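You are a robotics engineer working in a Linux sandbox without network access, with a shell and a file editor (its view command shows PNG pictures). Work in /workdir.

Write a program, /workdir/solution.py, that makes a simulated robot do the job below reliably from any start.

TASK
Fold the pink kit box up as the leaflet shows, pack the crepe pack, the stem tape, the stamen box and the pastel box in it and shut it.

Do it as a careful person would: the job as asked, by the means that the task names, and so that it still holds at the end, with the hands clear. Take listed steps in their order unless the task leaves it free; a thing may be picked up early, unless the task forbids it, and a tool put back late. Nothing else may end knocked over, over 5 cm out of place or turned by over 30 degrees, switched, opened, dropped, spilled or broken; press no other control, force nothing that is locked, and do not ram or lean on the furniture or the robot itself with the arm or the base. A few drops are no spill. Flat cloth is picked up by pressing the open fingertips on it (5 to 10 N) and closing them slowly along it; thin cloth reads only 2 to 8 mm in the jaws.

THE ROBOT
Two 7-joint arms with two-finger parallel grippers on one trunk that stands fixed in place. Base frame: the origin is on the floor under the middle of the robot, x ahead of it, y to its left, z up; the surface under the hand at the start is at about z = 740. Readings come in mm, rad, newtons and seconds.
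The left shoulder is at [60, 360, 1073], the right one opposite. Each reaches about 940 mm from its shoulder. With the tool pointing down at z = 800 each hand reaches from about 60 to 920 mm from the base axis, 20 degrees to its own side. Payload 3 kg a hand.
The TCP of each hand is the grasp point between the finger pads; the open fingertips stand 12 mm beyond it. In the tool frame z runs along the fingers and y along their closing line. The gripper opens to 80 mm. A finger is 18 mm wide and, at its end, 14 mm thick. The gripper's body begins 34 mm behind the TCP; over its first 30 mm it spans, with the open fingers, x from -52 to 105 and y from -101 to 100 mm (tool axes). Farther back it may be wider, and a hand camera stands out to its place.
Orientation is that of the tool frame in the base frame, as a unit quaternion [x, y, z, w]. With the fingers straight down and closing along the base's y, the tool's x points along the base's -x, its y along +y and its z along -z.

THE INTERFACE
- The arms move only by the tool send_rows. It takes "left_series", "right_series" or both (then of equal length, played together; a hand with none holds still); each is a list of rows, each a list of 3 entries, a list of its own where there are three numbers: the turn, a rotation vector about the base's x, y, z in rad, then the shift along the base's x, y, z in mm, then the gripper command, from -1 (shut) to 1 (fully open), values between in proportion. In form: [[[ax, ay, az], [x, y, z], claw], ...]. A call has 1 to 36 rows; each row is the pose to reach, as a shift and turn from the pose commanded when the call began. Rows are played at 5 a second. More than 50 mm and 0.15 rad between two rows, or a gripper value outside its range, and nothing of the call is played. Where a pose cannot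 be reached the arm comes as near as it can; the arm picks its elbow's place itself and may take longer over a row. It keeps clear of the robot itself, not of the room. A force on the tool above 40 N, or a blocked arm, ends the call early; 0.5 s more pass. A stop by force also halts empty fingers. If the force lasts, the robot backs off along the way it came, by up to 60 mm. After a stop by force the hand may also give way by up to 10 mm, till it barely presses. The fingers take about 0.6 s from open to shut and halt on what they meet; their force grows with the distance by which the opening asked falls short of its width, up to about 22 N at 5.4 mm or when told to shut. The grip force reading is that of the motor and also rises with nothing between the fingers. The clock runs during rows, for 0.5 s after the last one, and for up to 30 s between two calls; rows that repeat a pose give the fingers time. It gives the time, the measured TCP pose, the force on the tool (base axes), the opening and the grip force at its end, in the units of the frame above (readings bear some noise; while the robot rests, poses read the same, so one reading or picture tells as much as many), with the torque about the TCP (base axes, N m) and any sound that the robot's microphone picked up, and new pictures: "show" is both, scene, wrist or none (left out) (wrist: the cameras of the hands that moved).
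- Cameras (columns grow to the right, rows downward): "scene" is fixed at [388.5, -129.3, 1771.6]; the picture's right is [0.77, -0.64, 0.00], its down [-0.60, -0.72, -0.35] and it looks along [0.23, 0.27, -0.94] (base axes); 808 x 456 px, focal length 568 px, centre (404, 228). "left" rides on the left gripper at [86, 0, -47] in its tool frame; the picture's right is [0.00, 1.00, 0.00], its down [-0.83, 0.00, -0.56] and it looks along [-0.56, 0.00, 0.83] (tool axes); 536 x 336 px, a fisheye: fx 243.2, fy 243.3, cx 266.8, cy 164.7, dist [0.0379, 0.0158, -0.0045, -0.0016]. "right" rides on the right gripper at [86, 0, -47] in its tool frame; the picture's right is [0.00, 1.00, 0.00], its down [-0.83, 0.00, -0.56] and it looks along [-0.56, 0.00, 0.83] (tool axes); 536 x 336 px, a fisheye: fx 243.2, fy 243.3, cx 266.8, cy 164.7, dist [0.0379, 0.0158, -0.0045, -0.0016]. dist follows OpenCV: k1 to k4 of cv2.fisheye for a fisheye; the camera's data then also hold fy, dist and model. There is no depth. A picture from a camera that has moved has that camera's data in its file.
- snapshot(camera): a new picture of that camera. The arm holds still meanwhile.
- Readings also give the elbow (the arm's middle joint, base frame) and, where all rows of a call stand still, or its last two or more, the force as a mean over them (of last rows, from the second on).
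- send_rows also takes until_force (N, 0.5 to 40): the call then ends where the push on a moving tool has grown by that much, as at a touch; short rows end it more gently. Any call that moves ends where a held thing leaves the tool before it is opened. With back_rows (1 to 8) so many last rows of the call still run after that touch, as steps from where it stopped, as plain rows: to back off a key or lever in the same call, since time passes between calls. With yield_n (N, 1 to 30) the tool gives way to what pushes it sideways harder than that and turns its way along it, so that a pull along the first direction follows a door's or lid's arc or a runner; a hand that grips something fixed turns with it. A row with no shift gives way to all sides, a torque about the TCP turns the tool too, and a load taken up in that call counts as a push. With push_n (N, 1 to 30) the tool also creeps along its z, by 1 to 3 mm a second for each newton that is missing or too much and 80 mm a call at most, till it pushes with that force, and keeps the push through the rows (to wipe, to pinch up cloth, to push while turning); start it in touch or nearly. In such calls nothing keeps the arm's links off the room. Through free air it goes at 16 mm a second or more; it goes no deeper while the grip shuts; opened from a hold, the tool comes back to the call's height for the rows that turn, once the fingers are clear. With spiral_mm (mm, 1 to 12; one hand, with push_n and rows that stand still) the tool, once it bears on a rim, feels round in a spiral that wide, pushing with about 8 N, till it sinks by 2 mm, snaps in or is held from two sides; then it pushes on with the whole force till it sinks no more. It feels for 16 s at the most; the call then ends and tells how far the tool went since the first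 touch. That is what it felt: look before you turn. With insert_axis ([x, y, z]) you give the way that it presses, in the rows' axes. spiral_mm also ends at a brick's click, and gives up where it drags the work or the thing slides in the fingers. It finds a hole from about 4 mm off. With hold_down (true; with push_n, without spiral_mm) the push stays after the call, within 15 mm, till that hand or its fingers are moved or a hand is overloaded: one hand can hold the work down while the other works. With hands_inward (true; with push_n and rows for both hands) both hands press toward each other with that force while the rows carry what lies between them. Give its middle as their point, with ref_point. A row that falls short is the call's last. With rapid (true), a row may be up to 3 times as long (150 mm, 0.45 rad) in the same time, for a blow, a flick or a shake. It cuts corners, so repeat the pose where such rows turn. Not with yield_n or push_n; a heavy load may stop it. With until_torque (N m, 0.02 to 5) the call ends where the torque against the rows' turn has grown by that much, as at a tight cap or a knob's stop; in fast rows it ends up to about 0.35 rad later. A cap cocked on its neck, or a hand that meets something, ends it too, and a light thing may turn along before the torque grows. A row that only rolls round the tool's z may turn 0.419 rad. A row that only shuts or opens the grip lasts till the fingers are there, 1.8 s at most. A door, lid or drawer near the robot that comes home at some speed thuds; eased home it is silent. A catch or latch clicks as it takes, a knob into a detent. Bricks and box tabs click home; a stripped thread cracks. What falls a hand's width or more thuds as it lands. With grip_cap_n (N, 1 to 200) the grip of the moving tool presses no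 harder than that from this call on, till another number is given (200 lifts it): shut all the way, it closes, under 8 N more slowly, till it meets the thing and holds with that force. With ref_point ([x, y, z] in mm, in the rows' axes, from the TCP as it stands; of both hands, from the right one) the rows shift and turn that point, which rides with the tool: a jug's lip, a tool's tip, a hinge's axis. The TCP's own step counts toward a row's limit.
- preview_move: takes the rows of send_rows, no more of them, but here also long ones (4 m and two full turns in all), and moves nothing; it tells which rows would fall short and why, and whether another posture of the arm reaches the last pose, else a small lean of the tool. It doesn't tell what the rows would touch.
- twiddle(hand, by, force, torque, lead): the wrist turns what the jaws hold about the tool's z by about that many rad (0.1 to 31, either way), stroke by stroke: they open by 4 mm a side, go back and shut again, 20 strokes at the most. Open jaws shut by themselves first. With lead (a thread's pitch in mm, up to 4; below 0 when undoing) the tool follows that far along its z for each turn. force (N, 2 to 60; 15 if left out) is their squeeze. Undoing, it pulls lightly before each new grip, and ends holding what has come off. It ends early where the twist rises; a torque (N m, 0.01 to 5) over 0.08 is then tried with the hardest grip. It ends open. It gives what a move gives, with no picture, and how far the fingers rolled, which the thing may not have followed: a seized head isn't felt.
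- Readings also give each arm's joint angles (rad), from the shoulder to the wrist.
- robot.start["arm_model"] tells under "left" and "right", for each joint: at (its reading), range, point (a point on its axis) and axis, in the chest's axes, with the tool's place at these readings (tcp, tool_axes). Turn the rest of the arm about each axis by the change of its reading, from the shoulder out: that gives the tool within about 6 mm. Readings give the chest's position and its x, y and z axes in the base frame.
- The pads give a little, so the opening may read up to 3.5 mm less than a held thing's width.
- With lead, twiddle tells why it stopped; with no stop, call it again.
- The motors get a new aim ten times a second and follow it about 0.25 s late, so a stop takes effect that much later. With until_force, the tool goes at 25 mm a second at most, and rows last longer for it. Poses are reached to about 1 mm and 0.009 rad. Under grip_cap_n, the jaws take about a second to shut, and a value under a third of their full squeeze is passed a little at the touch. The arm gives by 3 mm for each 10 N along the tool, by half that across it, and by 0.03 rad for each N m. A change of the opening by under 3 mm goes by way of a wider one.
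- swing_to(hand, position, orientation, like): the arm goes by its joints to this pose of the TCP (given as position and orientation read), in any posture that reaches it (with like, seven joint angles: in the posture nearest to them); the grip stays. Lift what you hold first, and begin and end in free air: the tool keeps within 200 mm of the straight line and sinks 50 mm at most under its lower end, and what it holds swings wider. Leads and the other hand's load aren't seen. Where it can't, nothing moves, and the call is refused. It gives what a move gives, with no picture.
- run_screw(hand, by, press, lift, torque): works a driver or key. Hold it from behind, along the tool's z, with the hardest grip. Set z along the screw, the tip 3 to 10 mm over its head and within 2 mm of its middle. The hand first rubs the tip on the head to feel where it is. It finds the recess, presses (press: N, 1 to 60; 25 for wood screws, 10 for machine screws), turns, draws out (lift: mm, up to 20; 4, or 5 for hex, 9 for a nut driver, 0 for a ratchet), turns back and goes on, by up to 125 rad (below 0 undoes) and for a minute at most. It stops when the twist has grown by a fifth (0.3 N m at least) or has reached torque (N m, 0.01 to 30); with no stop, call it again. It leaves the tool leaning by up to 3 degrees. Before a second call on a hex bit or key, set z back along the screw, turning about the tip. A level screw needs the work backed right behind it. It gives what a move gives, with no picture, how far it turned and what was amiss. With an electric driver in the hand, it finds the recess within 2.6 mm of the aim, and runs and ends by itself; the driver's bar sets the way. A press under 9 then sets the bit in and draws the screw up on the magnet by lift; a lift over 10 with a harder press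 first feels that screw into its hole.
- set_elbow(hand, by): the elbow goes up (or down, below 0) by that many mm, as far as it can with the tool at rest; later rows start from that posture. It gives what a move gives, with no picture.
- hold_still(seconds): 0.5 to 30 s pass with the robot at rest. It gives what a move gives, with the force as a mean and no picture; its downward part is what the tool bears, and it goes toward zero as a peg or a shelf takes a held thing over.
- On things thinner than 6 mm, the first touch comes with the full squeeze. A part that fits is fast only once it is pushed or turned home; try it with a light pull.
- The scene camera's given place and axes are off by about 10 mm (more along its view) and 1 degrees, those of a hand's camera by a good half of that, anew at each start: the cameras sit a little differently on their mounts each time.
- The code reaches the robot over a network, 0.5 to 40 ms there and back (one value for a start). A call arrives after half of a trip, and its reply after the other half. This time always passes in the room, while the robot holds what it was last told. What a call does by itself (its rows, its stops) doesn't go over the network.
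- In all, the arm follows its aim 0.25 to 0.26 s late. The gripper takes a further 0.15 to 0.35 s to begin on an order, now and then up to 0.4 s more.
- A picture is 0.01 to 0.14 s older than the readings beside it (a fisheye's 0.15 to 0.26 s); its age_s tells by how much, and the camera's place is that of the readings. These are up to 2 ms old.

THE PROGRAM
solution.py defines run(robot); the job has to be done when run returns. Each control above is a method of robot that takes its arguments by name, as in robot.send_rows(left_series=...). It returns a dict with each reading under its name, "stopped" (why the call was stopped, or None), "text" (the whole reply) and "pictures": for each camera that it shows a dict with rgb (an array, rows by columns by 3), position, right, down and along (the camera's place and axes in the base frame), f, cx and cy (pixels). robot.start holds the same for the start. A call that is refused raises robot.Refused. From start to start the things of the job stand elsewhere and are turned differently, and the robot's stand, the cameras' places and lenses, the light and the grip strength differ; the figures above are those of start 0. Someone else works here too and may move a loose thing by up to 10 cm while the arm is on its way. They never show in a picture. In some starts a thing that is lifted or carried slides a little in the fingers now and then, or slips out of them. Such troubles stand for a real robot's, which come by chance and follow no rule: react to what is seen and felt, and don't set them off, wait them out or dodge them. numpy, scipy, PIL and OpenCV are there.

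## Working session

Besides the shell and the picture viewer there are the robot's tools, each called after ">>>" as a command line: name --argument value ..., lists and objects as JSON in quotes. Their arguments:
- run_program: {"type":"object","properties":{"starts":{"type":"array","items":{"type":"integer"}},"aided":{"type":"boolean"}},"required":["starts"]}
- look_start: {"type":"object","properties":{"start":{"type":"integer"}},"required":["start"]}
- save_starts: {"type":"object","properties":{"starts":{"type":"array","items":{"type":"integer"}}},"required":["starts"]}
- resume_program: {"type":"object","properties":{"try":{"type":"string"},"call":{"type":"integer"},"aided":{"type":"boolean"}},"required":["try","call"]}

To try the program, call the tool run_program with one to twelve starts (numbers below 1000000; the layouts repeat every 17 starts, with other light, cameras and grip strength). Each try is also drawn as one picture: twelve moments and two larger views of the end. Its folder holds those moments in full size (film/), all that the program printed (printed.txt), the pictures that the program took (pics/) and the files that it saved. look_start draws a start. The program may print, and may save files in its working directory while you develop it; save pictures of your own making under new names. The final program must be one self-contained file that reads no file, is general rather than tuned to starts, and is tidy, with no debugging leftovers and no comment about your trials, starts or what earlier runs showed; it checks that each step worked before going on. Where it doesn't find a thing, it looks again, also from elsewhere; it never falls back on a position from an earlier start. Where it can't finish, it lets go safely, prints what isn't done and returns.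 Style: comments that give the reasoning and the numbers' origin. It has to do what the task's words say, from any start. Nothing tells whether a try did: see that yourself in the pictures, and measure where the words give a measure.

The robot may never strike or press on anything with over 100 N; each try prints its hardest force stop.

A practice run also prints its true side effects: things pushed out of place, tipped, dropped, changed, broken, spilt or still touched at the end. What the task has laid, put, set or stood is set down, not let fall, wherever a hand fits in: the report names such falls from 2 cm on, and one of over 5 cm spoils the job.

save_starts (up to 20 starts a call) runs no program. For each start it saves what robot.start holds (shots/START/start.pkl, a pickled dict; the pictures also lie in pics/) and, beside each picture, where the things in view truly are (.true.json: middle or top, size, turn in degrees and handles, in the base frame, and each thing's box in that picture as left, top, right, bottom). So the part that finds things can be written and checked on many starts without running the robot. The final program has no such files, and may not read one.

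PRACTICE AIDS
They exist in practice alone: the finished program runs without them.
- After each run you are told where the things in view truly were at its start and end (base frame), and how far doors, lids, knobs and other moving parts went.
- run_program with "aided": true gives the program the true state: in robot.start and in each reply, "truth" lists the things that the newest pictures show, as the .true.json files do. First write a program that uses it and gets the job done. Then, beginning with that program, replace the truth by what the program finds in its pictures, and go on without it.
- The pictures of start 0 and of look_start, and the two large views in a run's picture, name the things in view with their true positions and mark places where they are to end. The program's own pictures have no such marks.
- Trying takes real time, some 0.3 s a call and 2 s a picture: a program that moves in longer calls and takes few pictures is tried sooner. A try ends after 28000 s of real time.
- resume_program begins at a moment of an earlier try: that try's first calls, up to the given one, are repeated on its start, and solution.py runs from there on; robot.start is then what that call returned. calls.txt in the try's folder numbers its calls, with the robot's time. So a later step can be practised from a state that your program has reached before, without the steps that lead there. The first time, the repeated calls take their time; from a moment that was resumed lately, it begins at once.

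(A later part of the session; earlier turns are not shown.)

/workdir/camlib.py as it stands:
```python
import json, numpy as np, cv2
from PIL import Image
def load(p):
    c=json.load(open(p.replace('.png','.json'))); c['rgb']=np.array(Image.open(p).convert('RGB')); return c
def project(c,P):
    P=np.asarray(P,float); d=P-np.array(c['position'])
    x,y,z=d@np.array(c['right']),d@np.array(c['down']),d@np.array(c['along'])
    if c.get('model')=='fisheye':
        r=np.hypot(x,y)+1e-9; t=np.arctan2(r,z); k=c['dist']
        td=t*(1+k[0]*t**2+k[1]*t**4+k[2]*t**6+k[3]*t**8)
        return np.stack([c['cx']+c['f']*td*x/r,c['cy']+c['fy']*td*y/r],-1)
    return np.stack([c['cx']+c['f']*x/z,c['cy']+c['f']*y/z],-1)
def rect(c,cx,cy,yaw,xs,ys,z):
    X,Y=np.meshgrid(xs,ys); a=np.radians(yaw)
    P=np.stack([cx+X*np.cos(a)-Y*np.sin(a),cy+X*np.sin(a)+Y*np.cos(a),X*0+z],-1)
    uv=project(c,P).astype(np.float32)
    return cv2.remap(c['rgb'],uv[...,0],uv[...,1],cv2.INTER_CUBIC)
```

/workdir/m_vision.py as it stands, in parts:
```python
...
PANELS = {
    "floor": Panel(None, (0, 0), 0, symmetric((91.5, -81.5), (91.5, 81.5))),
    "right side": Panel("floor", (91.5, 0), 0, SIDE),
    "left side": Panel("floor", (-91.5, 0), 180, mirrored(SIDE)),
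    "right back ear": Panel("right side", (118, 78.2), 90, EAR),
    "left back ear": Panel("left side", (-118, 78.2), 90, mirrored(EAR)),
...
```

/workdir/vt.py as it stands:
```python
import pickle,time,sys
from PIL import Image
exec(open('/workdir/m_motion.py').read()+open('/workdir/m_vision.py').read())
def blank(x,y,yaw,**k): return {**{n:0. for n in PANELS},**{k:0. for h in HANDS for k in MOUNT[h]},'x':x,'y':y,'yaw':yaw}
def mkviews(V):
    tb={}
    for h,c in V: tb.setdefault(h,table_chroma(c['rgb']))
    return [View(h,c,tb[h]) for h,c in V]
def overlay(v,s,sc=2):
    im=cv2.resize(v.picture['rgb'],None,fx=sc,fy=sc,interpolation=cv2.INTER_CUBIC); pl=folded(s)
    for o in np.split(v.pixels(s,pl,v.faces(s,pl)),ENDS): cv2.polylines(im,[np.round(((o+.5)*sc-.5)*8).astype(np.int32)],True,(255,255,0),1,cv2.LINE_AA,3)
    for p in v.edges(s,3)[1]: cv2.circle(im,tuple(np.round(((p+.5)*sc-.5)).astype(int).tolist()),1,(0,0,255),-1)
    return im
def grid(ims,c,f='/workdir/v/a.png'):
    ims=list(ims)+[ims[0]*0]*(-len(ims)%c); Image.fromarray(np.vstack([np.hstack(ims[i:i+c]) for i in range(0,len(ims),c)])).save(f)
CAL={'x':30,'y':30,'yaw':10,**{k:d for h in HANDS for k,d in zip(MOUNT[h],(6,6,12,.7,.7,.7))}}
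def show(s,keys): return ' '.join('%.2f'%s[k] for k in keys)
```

```bash
cd /workdir
cat > lay.py <<'E'
import json,glob,numpy as np
def layout(i): return {t['name']:t for k in range(i%17,37,17) for f in glob.glob(f'/workdir/shots/{k}/pics/*.true.json') for t in json.load(open(f))['things']}
E
python - <<'E'
from lay import *; from kin import rz
N=('crepe pack','stem tape','stamen box','pastel box')
for i in range(17):
    T=layout(i); l=T.get('box leaflet'); o=[]
    for n in N:
        t=T[n]; c=np.array(t['centre']); r=np.hypot(c[0]-60,c[1]+360)
        o.append('%s(%d,%d,%d)r%d'%(n[:3],c[0],c[1],t['yaw']%180,r))
    print(i,l and (l['centre'][:2],l['yaw']),*o)
E
```

```text
0 None cre(540,-92,86)r549 ste(672,-89,32)r669 sta(692,-177,21)r657 pas(855,-106,90)r834
1 ([889.0, 348.0], -86.0) cre(611,34,13)r677 ste(722,-107,178)r708 sta(781,42,78)r825 pas(564,-74,124)r579
2 None cre(509,-184,84)r482 ste(750,-181,102)r712 sta(574,-74,16)r588 pas(734,-47,77)r743
3 None cre(700,-131,102)r679 ste(498,-167,178)r478 sta(808,-77,95)r799 pas(575,-84,84)r584
4 ([894.0, 310.0], -90.0) cre(772,-125,99)r749 ste(620,-99,132)r617 sta(503,-174,125)r480 pas(557,11,134)r620
5 None cre(627,-161,1)r600 ste(781,-48,124)r785 sta(673,-61,94)r682 pas(518,-107,68)r523
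6 None cre(773,14,2)r805 ste(570,-10,61)r618 sta(502,103,167)r640 pas(677,-151,74)r651
7 None cre(643,-19,135)r675 ste(724,88,71)r800 sta(667,-120,9)r652 pas(518,-100,89)r526
8 None cre(517,-103,119)r524 ste(838,-74,124)r828 sta(632,-122,22)r619 pas(729,-62,132)r732
9 None cre(519,-144,48)r507 ste(649,-61,139)r660 sta(482,-302,75)r425 pas(561,-292,125)r505
10 None cre(454,-173,82)r436 ste(639,-7,92)r678 sta(697,-186,37)r660 pas(818,-116,144)r796
11 None cre(660,-63,163)r669 ste(834,-37,117)r838 sta(780,-144,155)r751 pas(584,-219,13)r542
12 None cre(508,-46,114)r547 ste(532,-204,65)r497 sta(643,-151,165)r619 pas(616,-34,46)r644
13 None cre(595,-22,2)r632 ste(701,-58,96)r708 sta(525,-120,41)r523 pas(526,-219,161)r486
14 None cre(500,-160,104)r483 ste(763,-128,78)r740 sta(755,-261,91)r702 pas(663,-347,112)r603
15 None cre(646,-106,146)r638 ste(779,18,67)r812 sta(701,-259,10)r648 pas(540,-174,106)r514
16 None cre(535,-169,14)r511 ste(574,-302,35)r517 sta(686,-213,40)r643 pas(813,-357,146)r753
```

```bash
cd /workdir; python - <<'E'
from camlib import *
ims=[]
for i in (0,1,2,3,4,5,6,7,8,10,11,15):
    c=load(f'shots/{i}/pics/000_right.png'); im=rect(c,0,0,-90,np.arange(-300,250,1.6),np.arange(1050,550,-1.6),745)
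    for x in range(600,1050,100): cv2.line(im,(0,int((1050-x)/1.6)),(8,int((1050-x)/1.6)),(255,255,0))
    cv2.putText(im,str(i),(300,20),0,.6,(255,255,0)); ims.append(im)
Image.fromarray(np.vstack([np.hstack(ims[i:i+4]) for i in (0,4,8)])).save('v/a.png')
E
```

```text
(no output)
```

View /workdir/v/a.png

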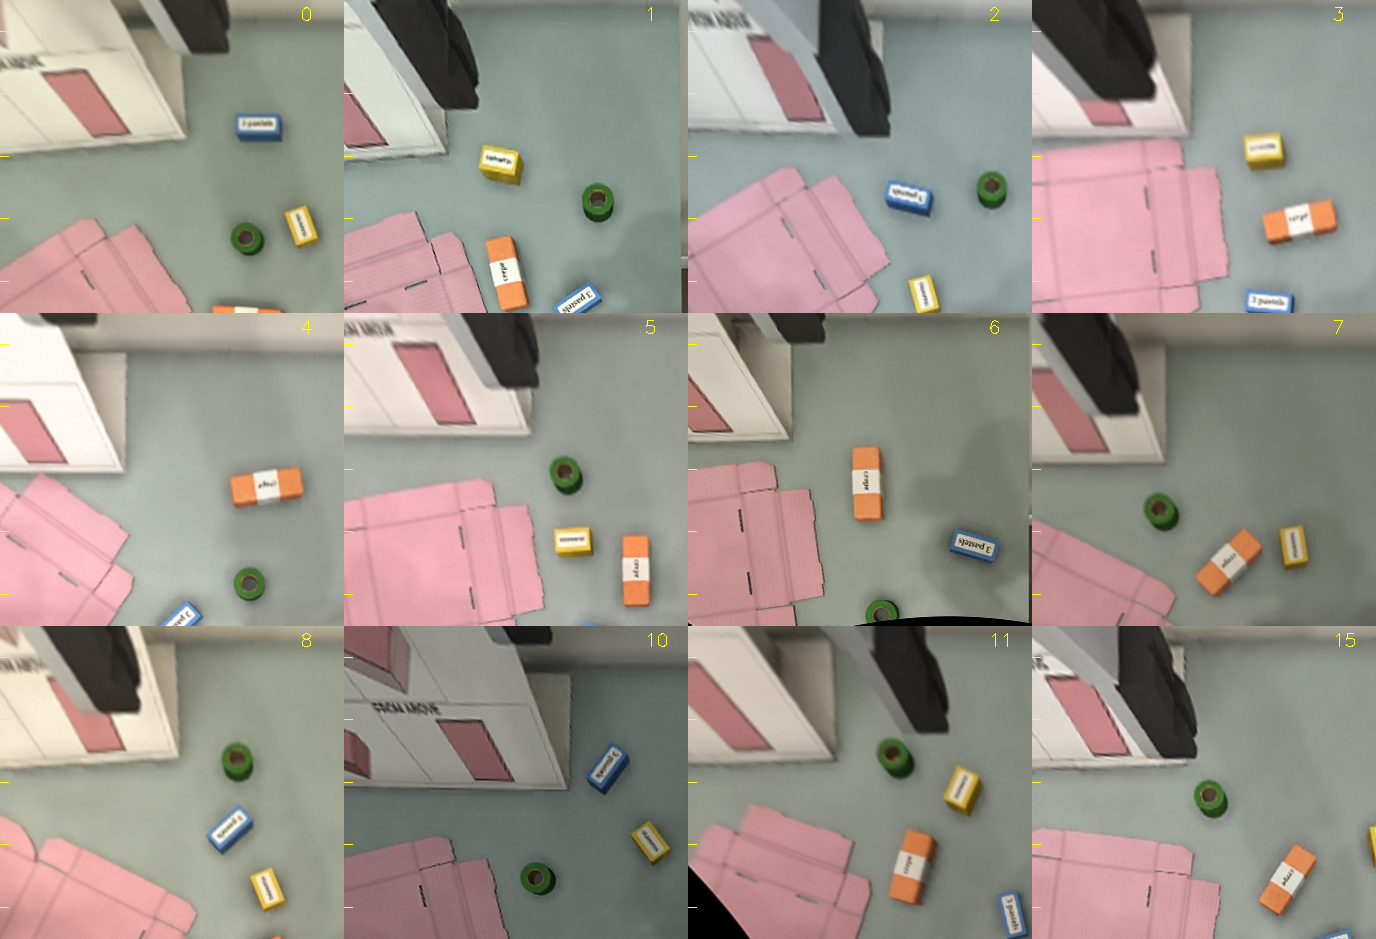

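```bash
cd /workdir
sed -n '/^@guarded/,$p' runs/024_start2/solution.py; cut -c1-125 runs/024_start2/log.txt; sed -n '/def raise_front/,/def roll/p' runs/020_start2/solution.py | head -14; cut -c1-110 runs/020_start2/log.txt | head -16;  sed -n '/^@guarded/,$p' runs/021_start2/solution.py; cut -c1-110 runs/021_start2/log.txt | head -9
```

```text
@guarded
def run(robot):
    j=Dev(robot); j.quiet=('push','up','top','rest','upright','narrow'); a=j.arms
    j.pry(LEFT,FRONT,70); j.note('rest')
    j.roll_front(); j.snap('left'); j.let_go({LEFT:40}); j.note('end'); j.snap('left')
press L [-0.7,-62.0,27.0] F [-0.1,-0.3,4.7] g42 522 247 741 96 0 | fw=91 iw=30 lbe=87 lfe=93 ls=91 rbe=83 rfe=93 rs=91 wt=99
close L [-0.5,-64.6,20.2] F [-0.4,1.0,3.4] g36 522 247 741 96 0 | fw=90 iw=42 lfe=92 rfe=91
close L [-0.5,-68.7,15.7] F [0.3,-0.5,2.9] g31 523 248 741 96 0 | iw=51 lbe=86 lfe=90 rfe=90
close L [0.1,-68.9,14.1] F [1.3,0.3,5.5] g41 528 249 741 96 0 | iw=43 wt=98
close L [0.0,-71.7,13.1] F [0.1,-0.1,3.4] g24 522 248 741 97 0 | fw=89 iw=63 wt=96
rock 13 0 24.1 L [0.0,-71.8,13.1] F [0.1,-0.4,2.9] g24 522 248 741 97 0 | iw=64
rock 15 0 24.2 L [0.4,-71.4,14.7] F [-0.2,-0.6,1.8] g24 522 248 742 97 1 | iw=65 wt=95
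rock 15 -6 24.0 L [-0.1,-71.3,15.6] F [1.0,-1.8,5.7] g24 522 248 742 97 1 | fw=90 iw=72 ls=89 rs=89 wt=89
rock 13 6 24.1 L [0.3,-71.7,16.0] F [0.6,2.0,5.3] g11 516 248 743 96 1 | bw=-4 iw=107 ls=88 l=3 rbe=82 rs=88 wt=70
rock 15 -6 23.9 L [0.1,-77.3,15.1] F [0.4,1.1,4.2] g10 520 248 741 96 0 | iw=106 wt=74 bw=0 l=0
rock 13 6 24.0 L [-0.4,-78.5,14.7] F [0.6,2.3,2.8] g10 522 248 744 96 2 | bw=-5 l=3
rock 15 -6 24.2 L [0.0,-78.4,15.6] F [0.4,-1.0,2.8] g10 521 248 742 96 1 | iw=99 ls=89 rs=89 wt=82 bw=0 l=0 heard: click, cli
rock 13 6 24.4 L [-0.9,-78.8,13.8] F [0.1,3.4,2.8] g10 523 248 744 96 2 | bw=-5 l=3
rock 15 0 24.2 L [-0.6,-79.0,14.7] F [0.0,-0.1,-0.5] g9 523 248 742 96 0 | iw=96 wt=84 bw=0 l=0
end L [0.4,-78.6,78.8] F [0.4,-0.6,-1.0] g40 523 248 742 96 0 | iw=95
    def raise_front(self):
        arms = self.arms
        arms.travel({LEFT: self.flank(FRONT, 68, 3.5, 8)}, height=0)
        for a in (0, 15, 30, 45, 60, 75, 90):
            reach = np.interp(a, [0, 15, 45, 75, 90], [55, 53, 38.5, 14, 1.5])
            arms.move(LEFT, self.flank(FRONT, reach, np.clip(51 * sin(a) - 6, 3.5, 40), 8), step=4, rest=3)
            self.note("front", a)
        arms.wait(15)
        arms.move(LEFT, self.flank(FRONT, 50, 40, 8), step=8, rest=1)
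        self.note("front free")

LOG=open('log.txt','w')
def log(*a):
    print(*[str(np.round(x,1).tolist()).replace(' ','') if isinstance(x,(np.ndarray,float)) else x for x in a],file=LOG,flush=True)
hold R [0.7,114.9,5.3] F [-3.5,2.3,16.7] g80 524 246 741 96 0 | lbe=87 lfe=88 ls=85 rbe=83 rfe=87 rs=87
push L [0.7,-199.0,0.3] F [0.3,-6.9,3.2] g36 524 246 741 96 0 |
push L [2.1,-197.6,0.3] F [0.9,-10.1,0.9] g36 523 247 741 96 0 |
up L [2.4,-196.7,4.2] F [1.5,-7.4,0.2] g36 522 247 742 96 0 | fw=3 iw=1 wt=1
top L [0.2,-172.3,39.5] F [0.0,-5.9,3.5] g36 522 247 741 96 0 | iw=16 wt=42 fw=0
rest L [-0.5,-203.9,40.4] F [0.2,-0.2,0.1] g36 522 247 741 96 0 | iw=3 wt=18
way L [0.7,-174.2,36.8] F [-0.5,-5.1,2.5] g36 522 247 741 96 0 | fw=2 iw=13 wt=40
way L [0.4,-148.9,47.8] F [1.3,-2.8,3.0] g36 522 247 741 96 0 | fw=3 iw=14 wt=66
way L [0.7,-129.4,45.6] F [1.1,-3.6,1.3] g36 522 247 741 96 0 | fw=10 iw=12 wt=88
way L [0.8,-113.6,34.7] F [-0.3,-2.2,1.7] g36 522 247 741 96 0 | fw=7 wt=120
over L [0.8,-105.5,17.8] F [0.7,-3.0,2.3] g36 522 247 741 96 0 | iw=11 lfe=95 rfe=95 wt=148 fw=0
free L [1.3,-203.5,47.0] F [0.1,0.1,0.0] g36 522 247 741 96 0 | fw=1 iw=4 rfe=87 wt=89
front 0 L [0.2,-145.6,1.5] F [0.0,-0.4,0.4] g59 523 247 741 96 0 | lfe=88
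front 15 L [1.1,-143.7,5.3] F [0.0,0.2,0.2] g59 523 247 741 96 0 |
front 30 L [0.2,-137.9,18.9] F [-0.2,-4.6,0.2] g59 522 247 745 96 2 | bw=2 fw=4 wt=103
front 45 L [0.3,-133.1,30.5] F [-0.9,-9.0,1.0] g59 522 247 747 96 4 | bw=4 fw=10 wt=122
@guarded
def run(robot):
    j=Dev(robot); a=j.arms
    j.pry(LEFT,FRONT,70); j.note('rest')
    j.roll_front(); log(a.now.keys()); j.snap('left'); j.let_go({LEFT:40}); j.note('end'); j.snap('left')
push L [-0.4,-144.7,0.3] F [-1.2,-8.1,3.8] g50 523 247 741 96 0 | fw=1 iw=4 lbe=87 lfe=88 rbe=83 rfe=87 rs=86 
up L [0.7,-143.9,4.9] F [1.8,-7.6,0.0] g50 522 247 744 96 2 | bw=2 fw=2 wt=101
top L [-0.4,-108.5,42.7] F [-0.8,-3.6,0.8] g50 522 247 742 96 0 | fw=70 ls=85 wt=90 bw=0
rest L [-1.6,-150.6,45.0] F [-0.7,0.2,0.0] g50 522 247 741 96 0 | fw=33
upright L [-1.3,-50.6,61.1] F [-0.2,-5.5,0.9] g80 522 247 747 96 4 | bw=4 fw=81 iw=3 lfe=95 rfe=92 wt=83
narrow L [-0.6,-65.9,51.5] F [-0.3,-2.6,0.2] g42 522 247 746 96 3 | bw=3 fw=85 iw=5 lbe=86 lfe=91 ls=88 rfe=91
press L [-1.0,-62.8,44.3] F [0.4,-1.9,0.4] g42 522 247 742 96 1 | fw=90 lfe=96 ls=90 rfe=96 rs=90 wt=93 bw=0
press L [-1.6,-61.9,40.0] F [-0.0,-2.1,2.7] g42 522 247 741 96 0 | fw=91 iw=9 lfe=94 ls=91 rfe=94 rs=91 wt=97
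press L [-1.6,-61.7,35.0] F [-0.9,-1.4,5.8] g42 522 247 741 96 0 | iw=18 lfe=93 rfe=93 wt=99
```

```bash
cd /workdir; ls; cat mk.sh; cat last.sh; cat m_motion.py
```

```text
__pycache__
c1.py
c2.py
c3.py
c4.py
c5.py
camlib.py
dev.py
e.py
e1.py
e2.py
e3.py
e_lid.py
e_shut.py
k1.py
kin.py
last.sh
lay.py
m_job.py
m_job_v1.py
m_motion.py
m_vision.py
mk.sh
mont.py
ops.py
pics
runs
shots
solution.py
start0
v
vt.py
xlib.py
cd /workdir; cat m_motion.py $(ls m_vision.py 2>/dev/null) m_job.py dev.py ${1:-e.py} > solution.py; python -m py_compile solution.py
D=$(ls -d /workdir/runs/*|tail -1); echo $D; cat $D/log.txt
import re

import cv2
import numpy as np
from scipy.optimize import least_squares
from scipy.spatial.transform import Rotation

LEFT, RIGHT = HANDS = ("left", "right")
SHOULDER = {LEFT: np.array([60.0, 360.0]), RIGHT: np.array([60.0, -360.0])}
TABLE = 740.0
TIP = (0, 0, 12)        # tool axes: the middle between the fingertips
FLANK = (-8.5, 0, 12)   # the fingertips' edge on the side away from the camera


class Trouble(Exception):
    """A step did not work."""


def vec(*values):
    return np.array(values, float)


def sin(degrees):
    return np.sin(np.radians(degrees))


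def cos(degrees):
    return np.cos(np.radians(degrees))


def bearing(v):
    return np.degrees(np.arctan2(v[1], v[0]))


def wrap(degrees, period=360):
    return (degrees + period / 2) % period - period / 2


def rx(a):
    return np.array([[1, 0, 0], [0, cos(a), -sin(a)], [0, sin(a), cos(a)]])


def ry(a):
    return np.array([[cos(a), 0, sin(a)], [0, 1, 0], [-sin(a), 0, cos(a)]])


def rz(a):
    return np.array([[cos(a), -sin(a), 0], [sin(a), cos(a), 0], [0, 0, 1]])


def rotvec(matrix):
    return Rotation.from_matrix(matrix).as_rotvec()


def turn(vector):
    return Rotation.from_rotvec(vector).as_matrix()


def down(camera, lean=0, roll=0):
    """Fingers down and the camera toward the bearing `camera`; the hand leans toward
    its camera by `lean`, and `roll` lifts the finger to the left of that bearing."""
    return rz(camera) @ ry(lean) @ rx(roll) @ np.diag([1.0, -1.0, -1.0])


class Pose:
    """Place and axes of a TCP in the base frame, and the opening of its fingers."""

    def __init__(self, place, axes, gap):
        self.place, self.axes, self.gap = np.array(place, float), axes, gap

    def shifted(self, by):
        return Pose(self.place + by, self.axes, self.gap)

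    def opened(self, gap):
        return Pose(self.place, self.axes, gap)

    def raised(self, height):
        """The same with the fingertips at least so high over the table."""
        return self.shifted(vec(0, 0, max(0, TABLE + TIP[2] + height - self.place[2])))


class Frame:
    """Axes that lie on the table: those of the box or of an item."""

    def __init__(self, x, y, yaw):
        self.origin, self.yaw, self.axes = vec(x, y, TABLE), yaw, rz(yaw)

    def world(self, points):
        return np.asarray(points, float) @ self.axes.T + self.origin

    def local(self, points):
        return (np.asarray(points, float) - self.origin) @ self.axes

    def pose(self, point, axes, gap, ref=TIP):
        """The pose that puts the tool's point `ref` on `point` of this frame."""
        axes = self.axes @ axes
        return Pose(self.world(point) - axes @ vec(*ref), axes, gap)


ROOM = Frame(0, 0, 0)


class Arms:
    """Turns absolute poses into rows, and keeps track of the commanded poses."""

    def __init__(self, robot):
        self.robot, self.now = robot, robot.start
        self.aim = {hand: self.measured(hand) for hand in HANDS}

    def measured(self, hand):
        axes = Rotation.from_quat(self.now[hand + "_orientation"]).as_matrix()
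        return Pose(self.now[hand + "_position"], axes, self.now[hand + "_opening"])

    def point(self, hand, ref=TIP):
        pose = self.measured(hand)
        return pose.place + pose.axes @ vec(*ref)

    def force(self, hand):
        return vec(*self.now.get(hand + "_mean force", self.now[hand + "_contact_force"]))

    def wait(self, seconds):
        self.now = self.robot.hold_still(seconds=seconds)

    def rows(self, paths, step):
        """Cuts paths with equally many poses into rows of at most `step` mm or step/100 rad."""
        rows = {hand: [self.aim[hand]] for hand in paths}
        for goals in zip(*paths.values()):
            legs = [(rows[hand][-1], goal, rotvec(goal.axes @ rows[hand][-1].axes.T))
                    for hand, goal in zip(paths, goals)]
            count = 1 + int(max(max(np.linalg.norm(b.place - a.place) / step,
                                    np.linalg.norm(spin) / min(0.14, step / 100))
                                for a, b, spin in legs))
            for hand, (a, b, spin) in zip(paths, legs):
                rows[hand] += [Pose(a.place + (b.place - a.place) * t, turn(spin * t) @ a.axes, b.gap)
                               for t in np.arange(1, count + 1) / count]
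        return {hand: poses[1:] for hand, poses in rows.items()}

    def series(self, rows):
        return {hand + "_series": [[rotvec(pose.axes @ self.aim[hand].axes.T).tolist(),
                                    (pose.place - self.aim[hand].place).tolist(),
                                    float(np.clip(pose.gap / 40 - 1, -1, 1))] for pose in poses]
                for hand, poses in rows.items()}

    def together(self, paths, step=30, rest=0, **options):
        """Plays a path for one hand or for each. True where an until_force touch ended it."""
        rows = self.rows({h: p if isinstance(p, list) else [p] for h, p in paths.items()}, step)
        rows = {hand: poses + poses[-1:] * rest for hand, poses in rows.items()}
        while any(rows.values()):
            part = {hand: poses[:36] for hand, poses in rows.items()}
            self.now = self.robot.send_rows(**self.series(part), **options)
            self.aim.update({hand: poses[-1] for hand, poses in part.items()})
            stopped, short = self.now["stopped"] or "", "out of reach" in self.now["text"]
            overload = "passed its limit" in stopped or "blocked" in stopped
            played = 36
            if stopped or short:
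                # The measured pose is now the commanded one; after an overload, for both hands.
                for hand in HANDS if overload else part:
                    self.aim[hand] = self.measured(hand).opened(self.aim[hand].gap)
                if overload or short:
                    raise Trouble(stopped or "a pose is out of the arm's reach")
                if "left the tool" not in stopped:
                    return True
                # Card that yields between the fingers also gives this stop, so the path goes
                # on; whoever carries an item checks the opening afterwards.
                row = re.search(r"row (\d+)", stopped)
                played = int(row.group(1)) if row else 36
            rows = {hand: poses[played:] for hand, poses in rows.items()}
        return False

    def move(self, hand, path, step=30, rest=0, **options):
        return self.together({hand: path}, step, rest, **options)

    def rise(self, *hands, height=80):
        self.together({hand: self.aim[hand].raised(height) for hand in hands}, step=20)

    def route(self, hand, goal, height):
        """Up, across and down, with the wrist turning the way that its last joint allows."""
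        start, end = self.aim[hand].raised(height), goal.raised(height)
        # Joint 7 follows the hand's turn less the arm's; its range is centred on -45 degrees.
        mirror = 1 if hand == LEFT else -1
        swing = bearing(end.place[:2] - SHOULDER[hand]) - bearing(start.place[:2] - SHOULDER[hand])
        to_centre = swing + mirror * (-45 - np.degrees(self.now[hand + "_joint angles"][6]))
        spin = to_centre + wrap(bearing(end.axes[:, 0]) - bearing(start.axes[:, 0]) - to_centre)
        tip = rotvec(rz(-spin) @ end.axes @ start.axes.T)
        across = [Pose(start.place + (end.place - start.place) * t,
                       rz(spin * t) @ turn(tip * t) @ start.axes, goal.gap) for t in (1 / 3, 2 / 3, 1)]
        return [start] + across + [goal]

    def travel(self, goals, height=80, step=35):
        self.together({hand: self.route(hand, goal, height) for hand, goal in goals.items()}, step, rest=1)
```

```bash
cd /workdir; cat m_vision.py
```

```text
# ---------------------------------------------------------------- the box and how it is seen

def mirrored(outline):
    return [(-x, y) for x, y in outline[::-1]]


def symmetric(*half):
    return list(half) + mirrored(half)


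class Panel:
    """A stiff piece of the blank. `crease` is the middle of the line that it turns about,
    `out` the bearing from there to its free edge, `outline` runs anticlockwise."""

    def __init__(self, parent, crease, out, outline):
        self.parent, self.crease, self.out = parent, vec(*crease, CARD / 2), out
        self.width = max((vec(*corner, 0) - self.crease) @ rz(out)[:, 0] for corner in outline)
        points, normals = [], []
        for a, b in zip(outline, outline[1:] + outline[:1]):
            edge = vec(*b, 0) - vec(*a, 0)
            for t in np.linspace(0, 1, 1 + int(np.linalg.norm(edge) / 5), endpoint=False):
                points.append(vec(*a, 0) + t * edge)
                normals.append(rz(bearing(edge) - 90)[:, 0] * (t > 0))   # a corner has none
        self.points, self.normals = np.array(points), np.array(normals)


CARD = 3.0
SIDE = [(91.5, -78.2), (142.7, -78.2), (142.7, 78.2), (91.5, 78.2)]
EAR = [(95, 78.2), (140.7, 78.2), (140.7, 117), (131.5, 137.2), (95, 137.2)]
FRONT_EAR = [(x, -y) for x, y in EAR[::-1]]
WING = [(87, 139.5), (98, 142.5), (109, 151), (120, 166), (130.3, 187), (130.3, 262.5), (87, 280)]
PANELS = {
    "floor": Panel(None, (0, 0), 0, symmetric((91.5, -81.5), (91.5, 81.5))),
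    "right side": Panel("floor", (91.5, 0), 0, SIDE),
    "left side": Panel("floor", (-91.5, 0), 180, mirrored(SIDE)),
    "right back ear": Panel("right side", (118, 78.2), 90, EAR),
    "left back ear": Panel("left side", (-118, 78.2), 90, mirrored(EAR)),
    "right front ear": Panel("right side", (118, -78.2), -90, FRONT_EAR),
    "left front ear": Panel("left side", (-118, -78.2), -90, mirrored(FRONT_EAR)),
    "front wall": Panel("floor", (0, -81.5), -90, symmetric((93, -132.5), (93, -81.5))),
    "wall top": Panel("front wall", (0, -132.5), -90, symmetric((89, -139.3), (89, -132.5))),
    "inner wall": Panel("wall top", (0, -139.3), -90, symmetric((34, -188), (35, -191), (66, -191), (68, -188), (87, -188), (89, -139.3))),
    "back wall": Panel("floor", (0, 81.5), 90, symmetric((92, 81.5), (92, 132.4))),
    "lid": Panel("back wall", (0, 132.4), 90, symmetric((87, 132.4), (87, 286))),
    "right wing": Panel("lid", (87, 225), 0, WING),
    "left wing": Panel("lid", (-87, 225), 180, mirrored(WING)),
    "flap": Panel("lid", (0, 286), 90, symmetric((82, 286), (72, 328.5))),
}
PLACE = ("x", "y", "yaw")
MOUNT = {hand: [(hand, k) for k in range(6)] for hand in HANDS}


def frame_of(state):
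    return Frame(*(state[key] for key in PLACE))


def folded(state):
    """For each panel the turn and shift that take it from the flat blank into the room."""
    frame = frame_of(state)
    placed = {"floor": (frame.axes, frame.origin)}
    for name, panel in PANELS.items():
        if panel.parent:
            axes, origin = placed[panel.parent]
            bend = rz(panel.out) @ ry(-state[name]) @ rz(-panel.out)
            placed[name] = axes @ bend, origin + axes @ (panel.crease - bend @ panel.crease)
    return placed


def sample(image, pixels):
    """The image's values at an array of pixel places; 0 outside of it."""
    flat = pixels.reshape(len(pixels), -1, 2).astype(np.float32)
    return cv2.remap(image, flat, None, cv2.INTER_LINEAR).reshape(pixels.shape[:-1])


def chroma(rgb):
    """log(red / green) + i log(blue / green): shade leaves it alone, a colour cast only shifts it."""
    logs = np.log(cv2.GaussianBlur(rgb.astype(np.float32), (0, 0), 0.8) + 8)
    return logs[..., 0] - logs[..., 1] + 1j * (logs[..., 2] - logs[..., 1])


def table_chroma(rgb):
    """The table is the least red of the large surfaces in a picture."""
    colours = chroma(rgb)[rgb[..., 1] > 60]
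    colours = colours[abs(colours.real - np.percentile(colours.real, 8)) < 0.04]
    return np.median(colours.real) + 1j * np.median(colours.imag)


class View:
    """A picture of a hand's camera, with its colours taken relative to the table's."""

    def __init__(self, hand, picture, table):
        self.hand, self.picture = hand, picture
        rgb = picture["rgb"].astype(np.float32)
        self.colour, self.lit = chroma(rgb) - table, rgb.max(axis=2) > 45
        self.table = self.lit & (abs(self.colour) < 0.04)
        self.pink = self.hued(19, 17, 0.18)
        self.redness = cv2.GaussianBlur(rgb[..., 0] - float(np.exp(table.real)) * rgb[..., 1], (0, 0), 0.6)
        self.votes = self.pink.astype(np.float32) - self.table

    def hued(self, hue, spread, strength):
        return self.lit & (abs(wrap(np.angle(self.colour, deg=True) - hue)) < spread) & (abs(self.colour) > strength)

    def camera(self, state):
        """Axes (rows) and place of the camera, corrected for its mount's error."""
        error = vec(*(state[key] for key in MOUNT[self.hand]))
        axes = np.array([self.picture[key] for key in ("right", "down", "along")])
        return turn(np.radians(error[3:])) @ axes, self.picture["position"] + error[:3] @ axes

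    def project(self, state, points):
        axes, place = self.camera(state)
        lens, rays = self.picture, (points - place) @ axes.T
        aside = np.hypot(rays[:, 0], rays[:, 1]) + 1e-9
        angle = np.arctan2(aside, rays[:, 2])
        # The lens polynomial holds only within the picture, which ends near 1.2 rad.
        scale = angle * np.polyval([*lens["dist"][::-1], 1], np.minimum(angle, 1.3) ** 2) / aside
        return rays[:, :2] * scale[:, None] * (lens["f"], lens["fy"]) + (lens["cx"], lens["cy"])

    def drawn(self, outlines):
        mask = np.zeros(self.lit.shape, np.uint8)
        for outline in outlines:
            cv2.fillPoly(mask, [np.round(outline * 8).astype(np.int32)], 1, shift=3)
        return mask

    def faces(self, state, placed):
        """For each panel the outline of the face that is turned to the camera."""
        eye = self.camera(state)[1]
        return {name: PANELS[name].points + (0, 0, CARD * ((eye - origin) @ axes[:, 2] > CARD / 2))
                for name, (axes, origin) in placed.items()}

    def pixels(self, state, placed, points):
        return self.project(state, np.vstack([points[name] @ axes.T + origin for name, (axes, origin) in placed.items()]))

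    def silhouette(self, state, placed):
        return self.drawn(np.split(self.pixels(state, placed, self.faces(state, placed)), ENDS))

    def edges(self, state, window):
        """Pairs the model's silhouette with the pink's boundary within `window` pixels across it."""
        placed = folded(state)
        faces = self.faces(state, placed)
        at = self.pixels(state, placed, faces)
        across = self.pixels(state, placed, {name: faces[name] + PANELS[name].normals for name in faces}) - at
        along = self.pixels(state, placed, {name: faces[name] + PANELS[name].normals @ rz(90) for name in faces}) - at
        normal = along[:, ::-1] * (1, -1) / (np.linalg.norm(along, axis=1)[:, None] + 1e-9)
        normal *= np.sign(np.sum(normal * across, axis=1))[:, None]

        def profile(image, start, steps):
            return sample(image, start[:, None] + np.asarray(steps)[:, None] * normal[:, None])
        mask = profile(self.drawn(np.split(at, ENDS)), at, (-4, -2, 2, 4, 6))
        steps = np.arange(-window - 1, window + 2)
        pink = profile(self.pink.astype(np.float32), at, steps) > 0.5
        drops = pink[:, :-1] & ~pink[:, 1:]
        middle = steps[:-1] + 0.5
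        found = at + middle[np.argmax(drops / (1 + abs(middle)), axis=1)][:, None] * normal
        # The edge lies at the centroid of the fall in redness, and bare table must follow it.
        fall = np.maximum(-np.diff(profile(self.redness, found, np.arange(-3.5, 3))), 0) ** 2 + 1e-6
        found += (fall @ np.arange(-3, 3) / fall.sum(axis=1))[:, None] * normal
        votes = profile(self.votes, found, (-4, -2, 4, 6, 8, 11))
        good = (np.all(mask == (1, 1, 0, 0, 0), axis=1) & drops.any(axis=1)
                & (votes[:, :2].min(axis=1) > 0.5) & (np.sum(votes[:, 2:] < -0.5, axis=1) >= 2))
        return {name: faces[name][keep] for name, keep in zip(faces, np.split(good, ENDS))}, found[good], normal[good]


ENDS = np.cumsum([len(panel.points) for panel in PANELS.values()])[:-1]


def agreement(views, state):
    """Pink pixels less table pixels that the model covers."""
    placed = folded(state)
    return sum(float(np.vdot(view.silhouette(state, placed).astype(np.float32), view.votes)) for view in views)


def climb(score, state, steps, rounds):
    """Pattern search: steps in one key at a time while that helps, then halves the steps."""
    best = score(state)
    for scale in 0.5 ** np.arange(rounds):
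        for _ in range(12):
            before = best
            for key, step in steps.items():
                for trial in [{**state, key: state[key] + way * step * scale} for way in (1, -1)]:
                    value = score(trial)
                    if value > best:
                        state, best = trial, value
            if best == before:
                break
    return state


def fit(views, state, doubt, windows=(10, 5, 3)):
    """Fits the keys in `doubt` to the edges, each held to its present value with that standard
    deviation. Returns the state and the standard deviations that remain."""
    start, spread = vec(*(state[key] for key in doubt)), vec(*doubt.values())

    def at(change):
        return {**state, **dict(zip(doubt, start + change * spread))}

    def misses(change):
        trial = at(change)
        placed = folded(trial)
        return np.concatenate([np.sum((view.pixels(trial, placed, points) - found) * normal, axis=1)
                               for view, (points, found, normal) in zip(views, pairs)])
    change, unit = np.zeros(len(doubt)), np.eye(len(doubt))
    for window in np.repeat(windows, 2):
        pairs = [view.edges(at(change), window) for view in views]
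        for _ in range(2):
            miss = misses(change)
            slope = np.array([misses(change + 1e-3 * way) - miss for way in unit]) / 1e-3
            weight = 1 / (1 + (4 * miss / window) ** 2)   # one pixel of noise; strays count less
            stiffness = slope * weight @ slope.T + unit
            change = change - np.linalg.solve(stiffness, slope @ (weight * miss) + change)
    return at(change), dict(zip(doubt, spread * np.sqrt(np.diag(np.linalg.inv(stiffness)))))
```

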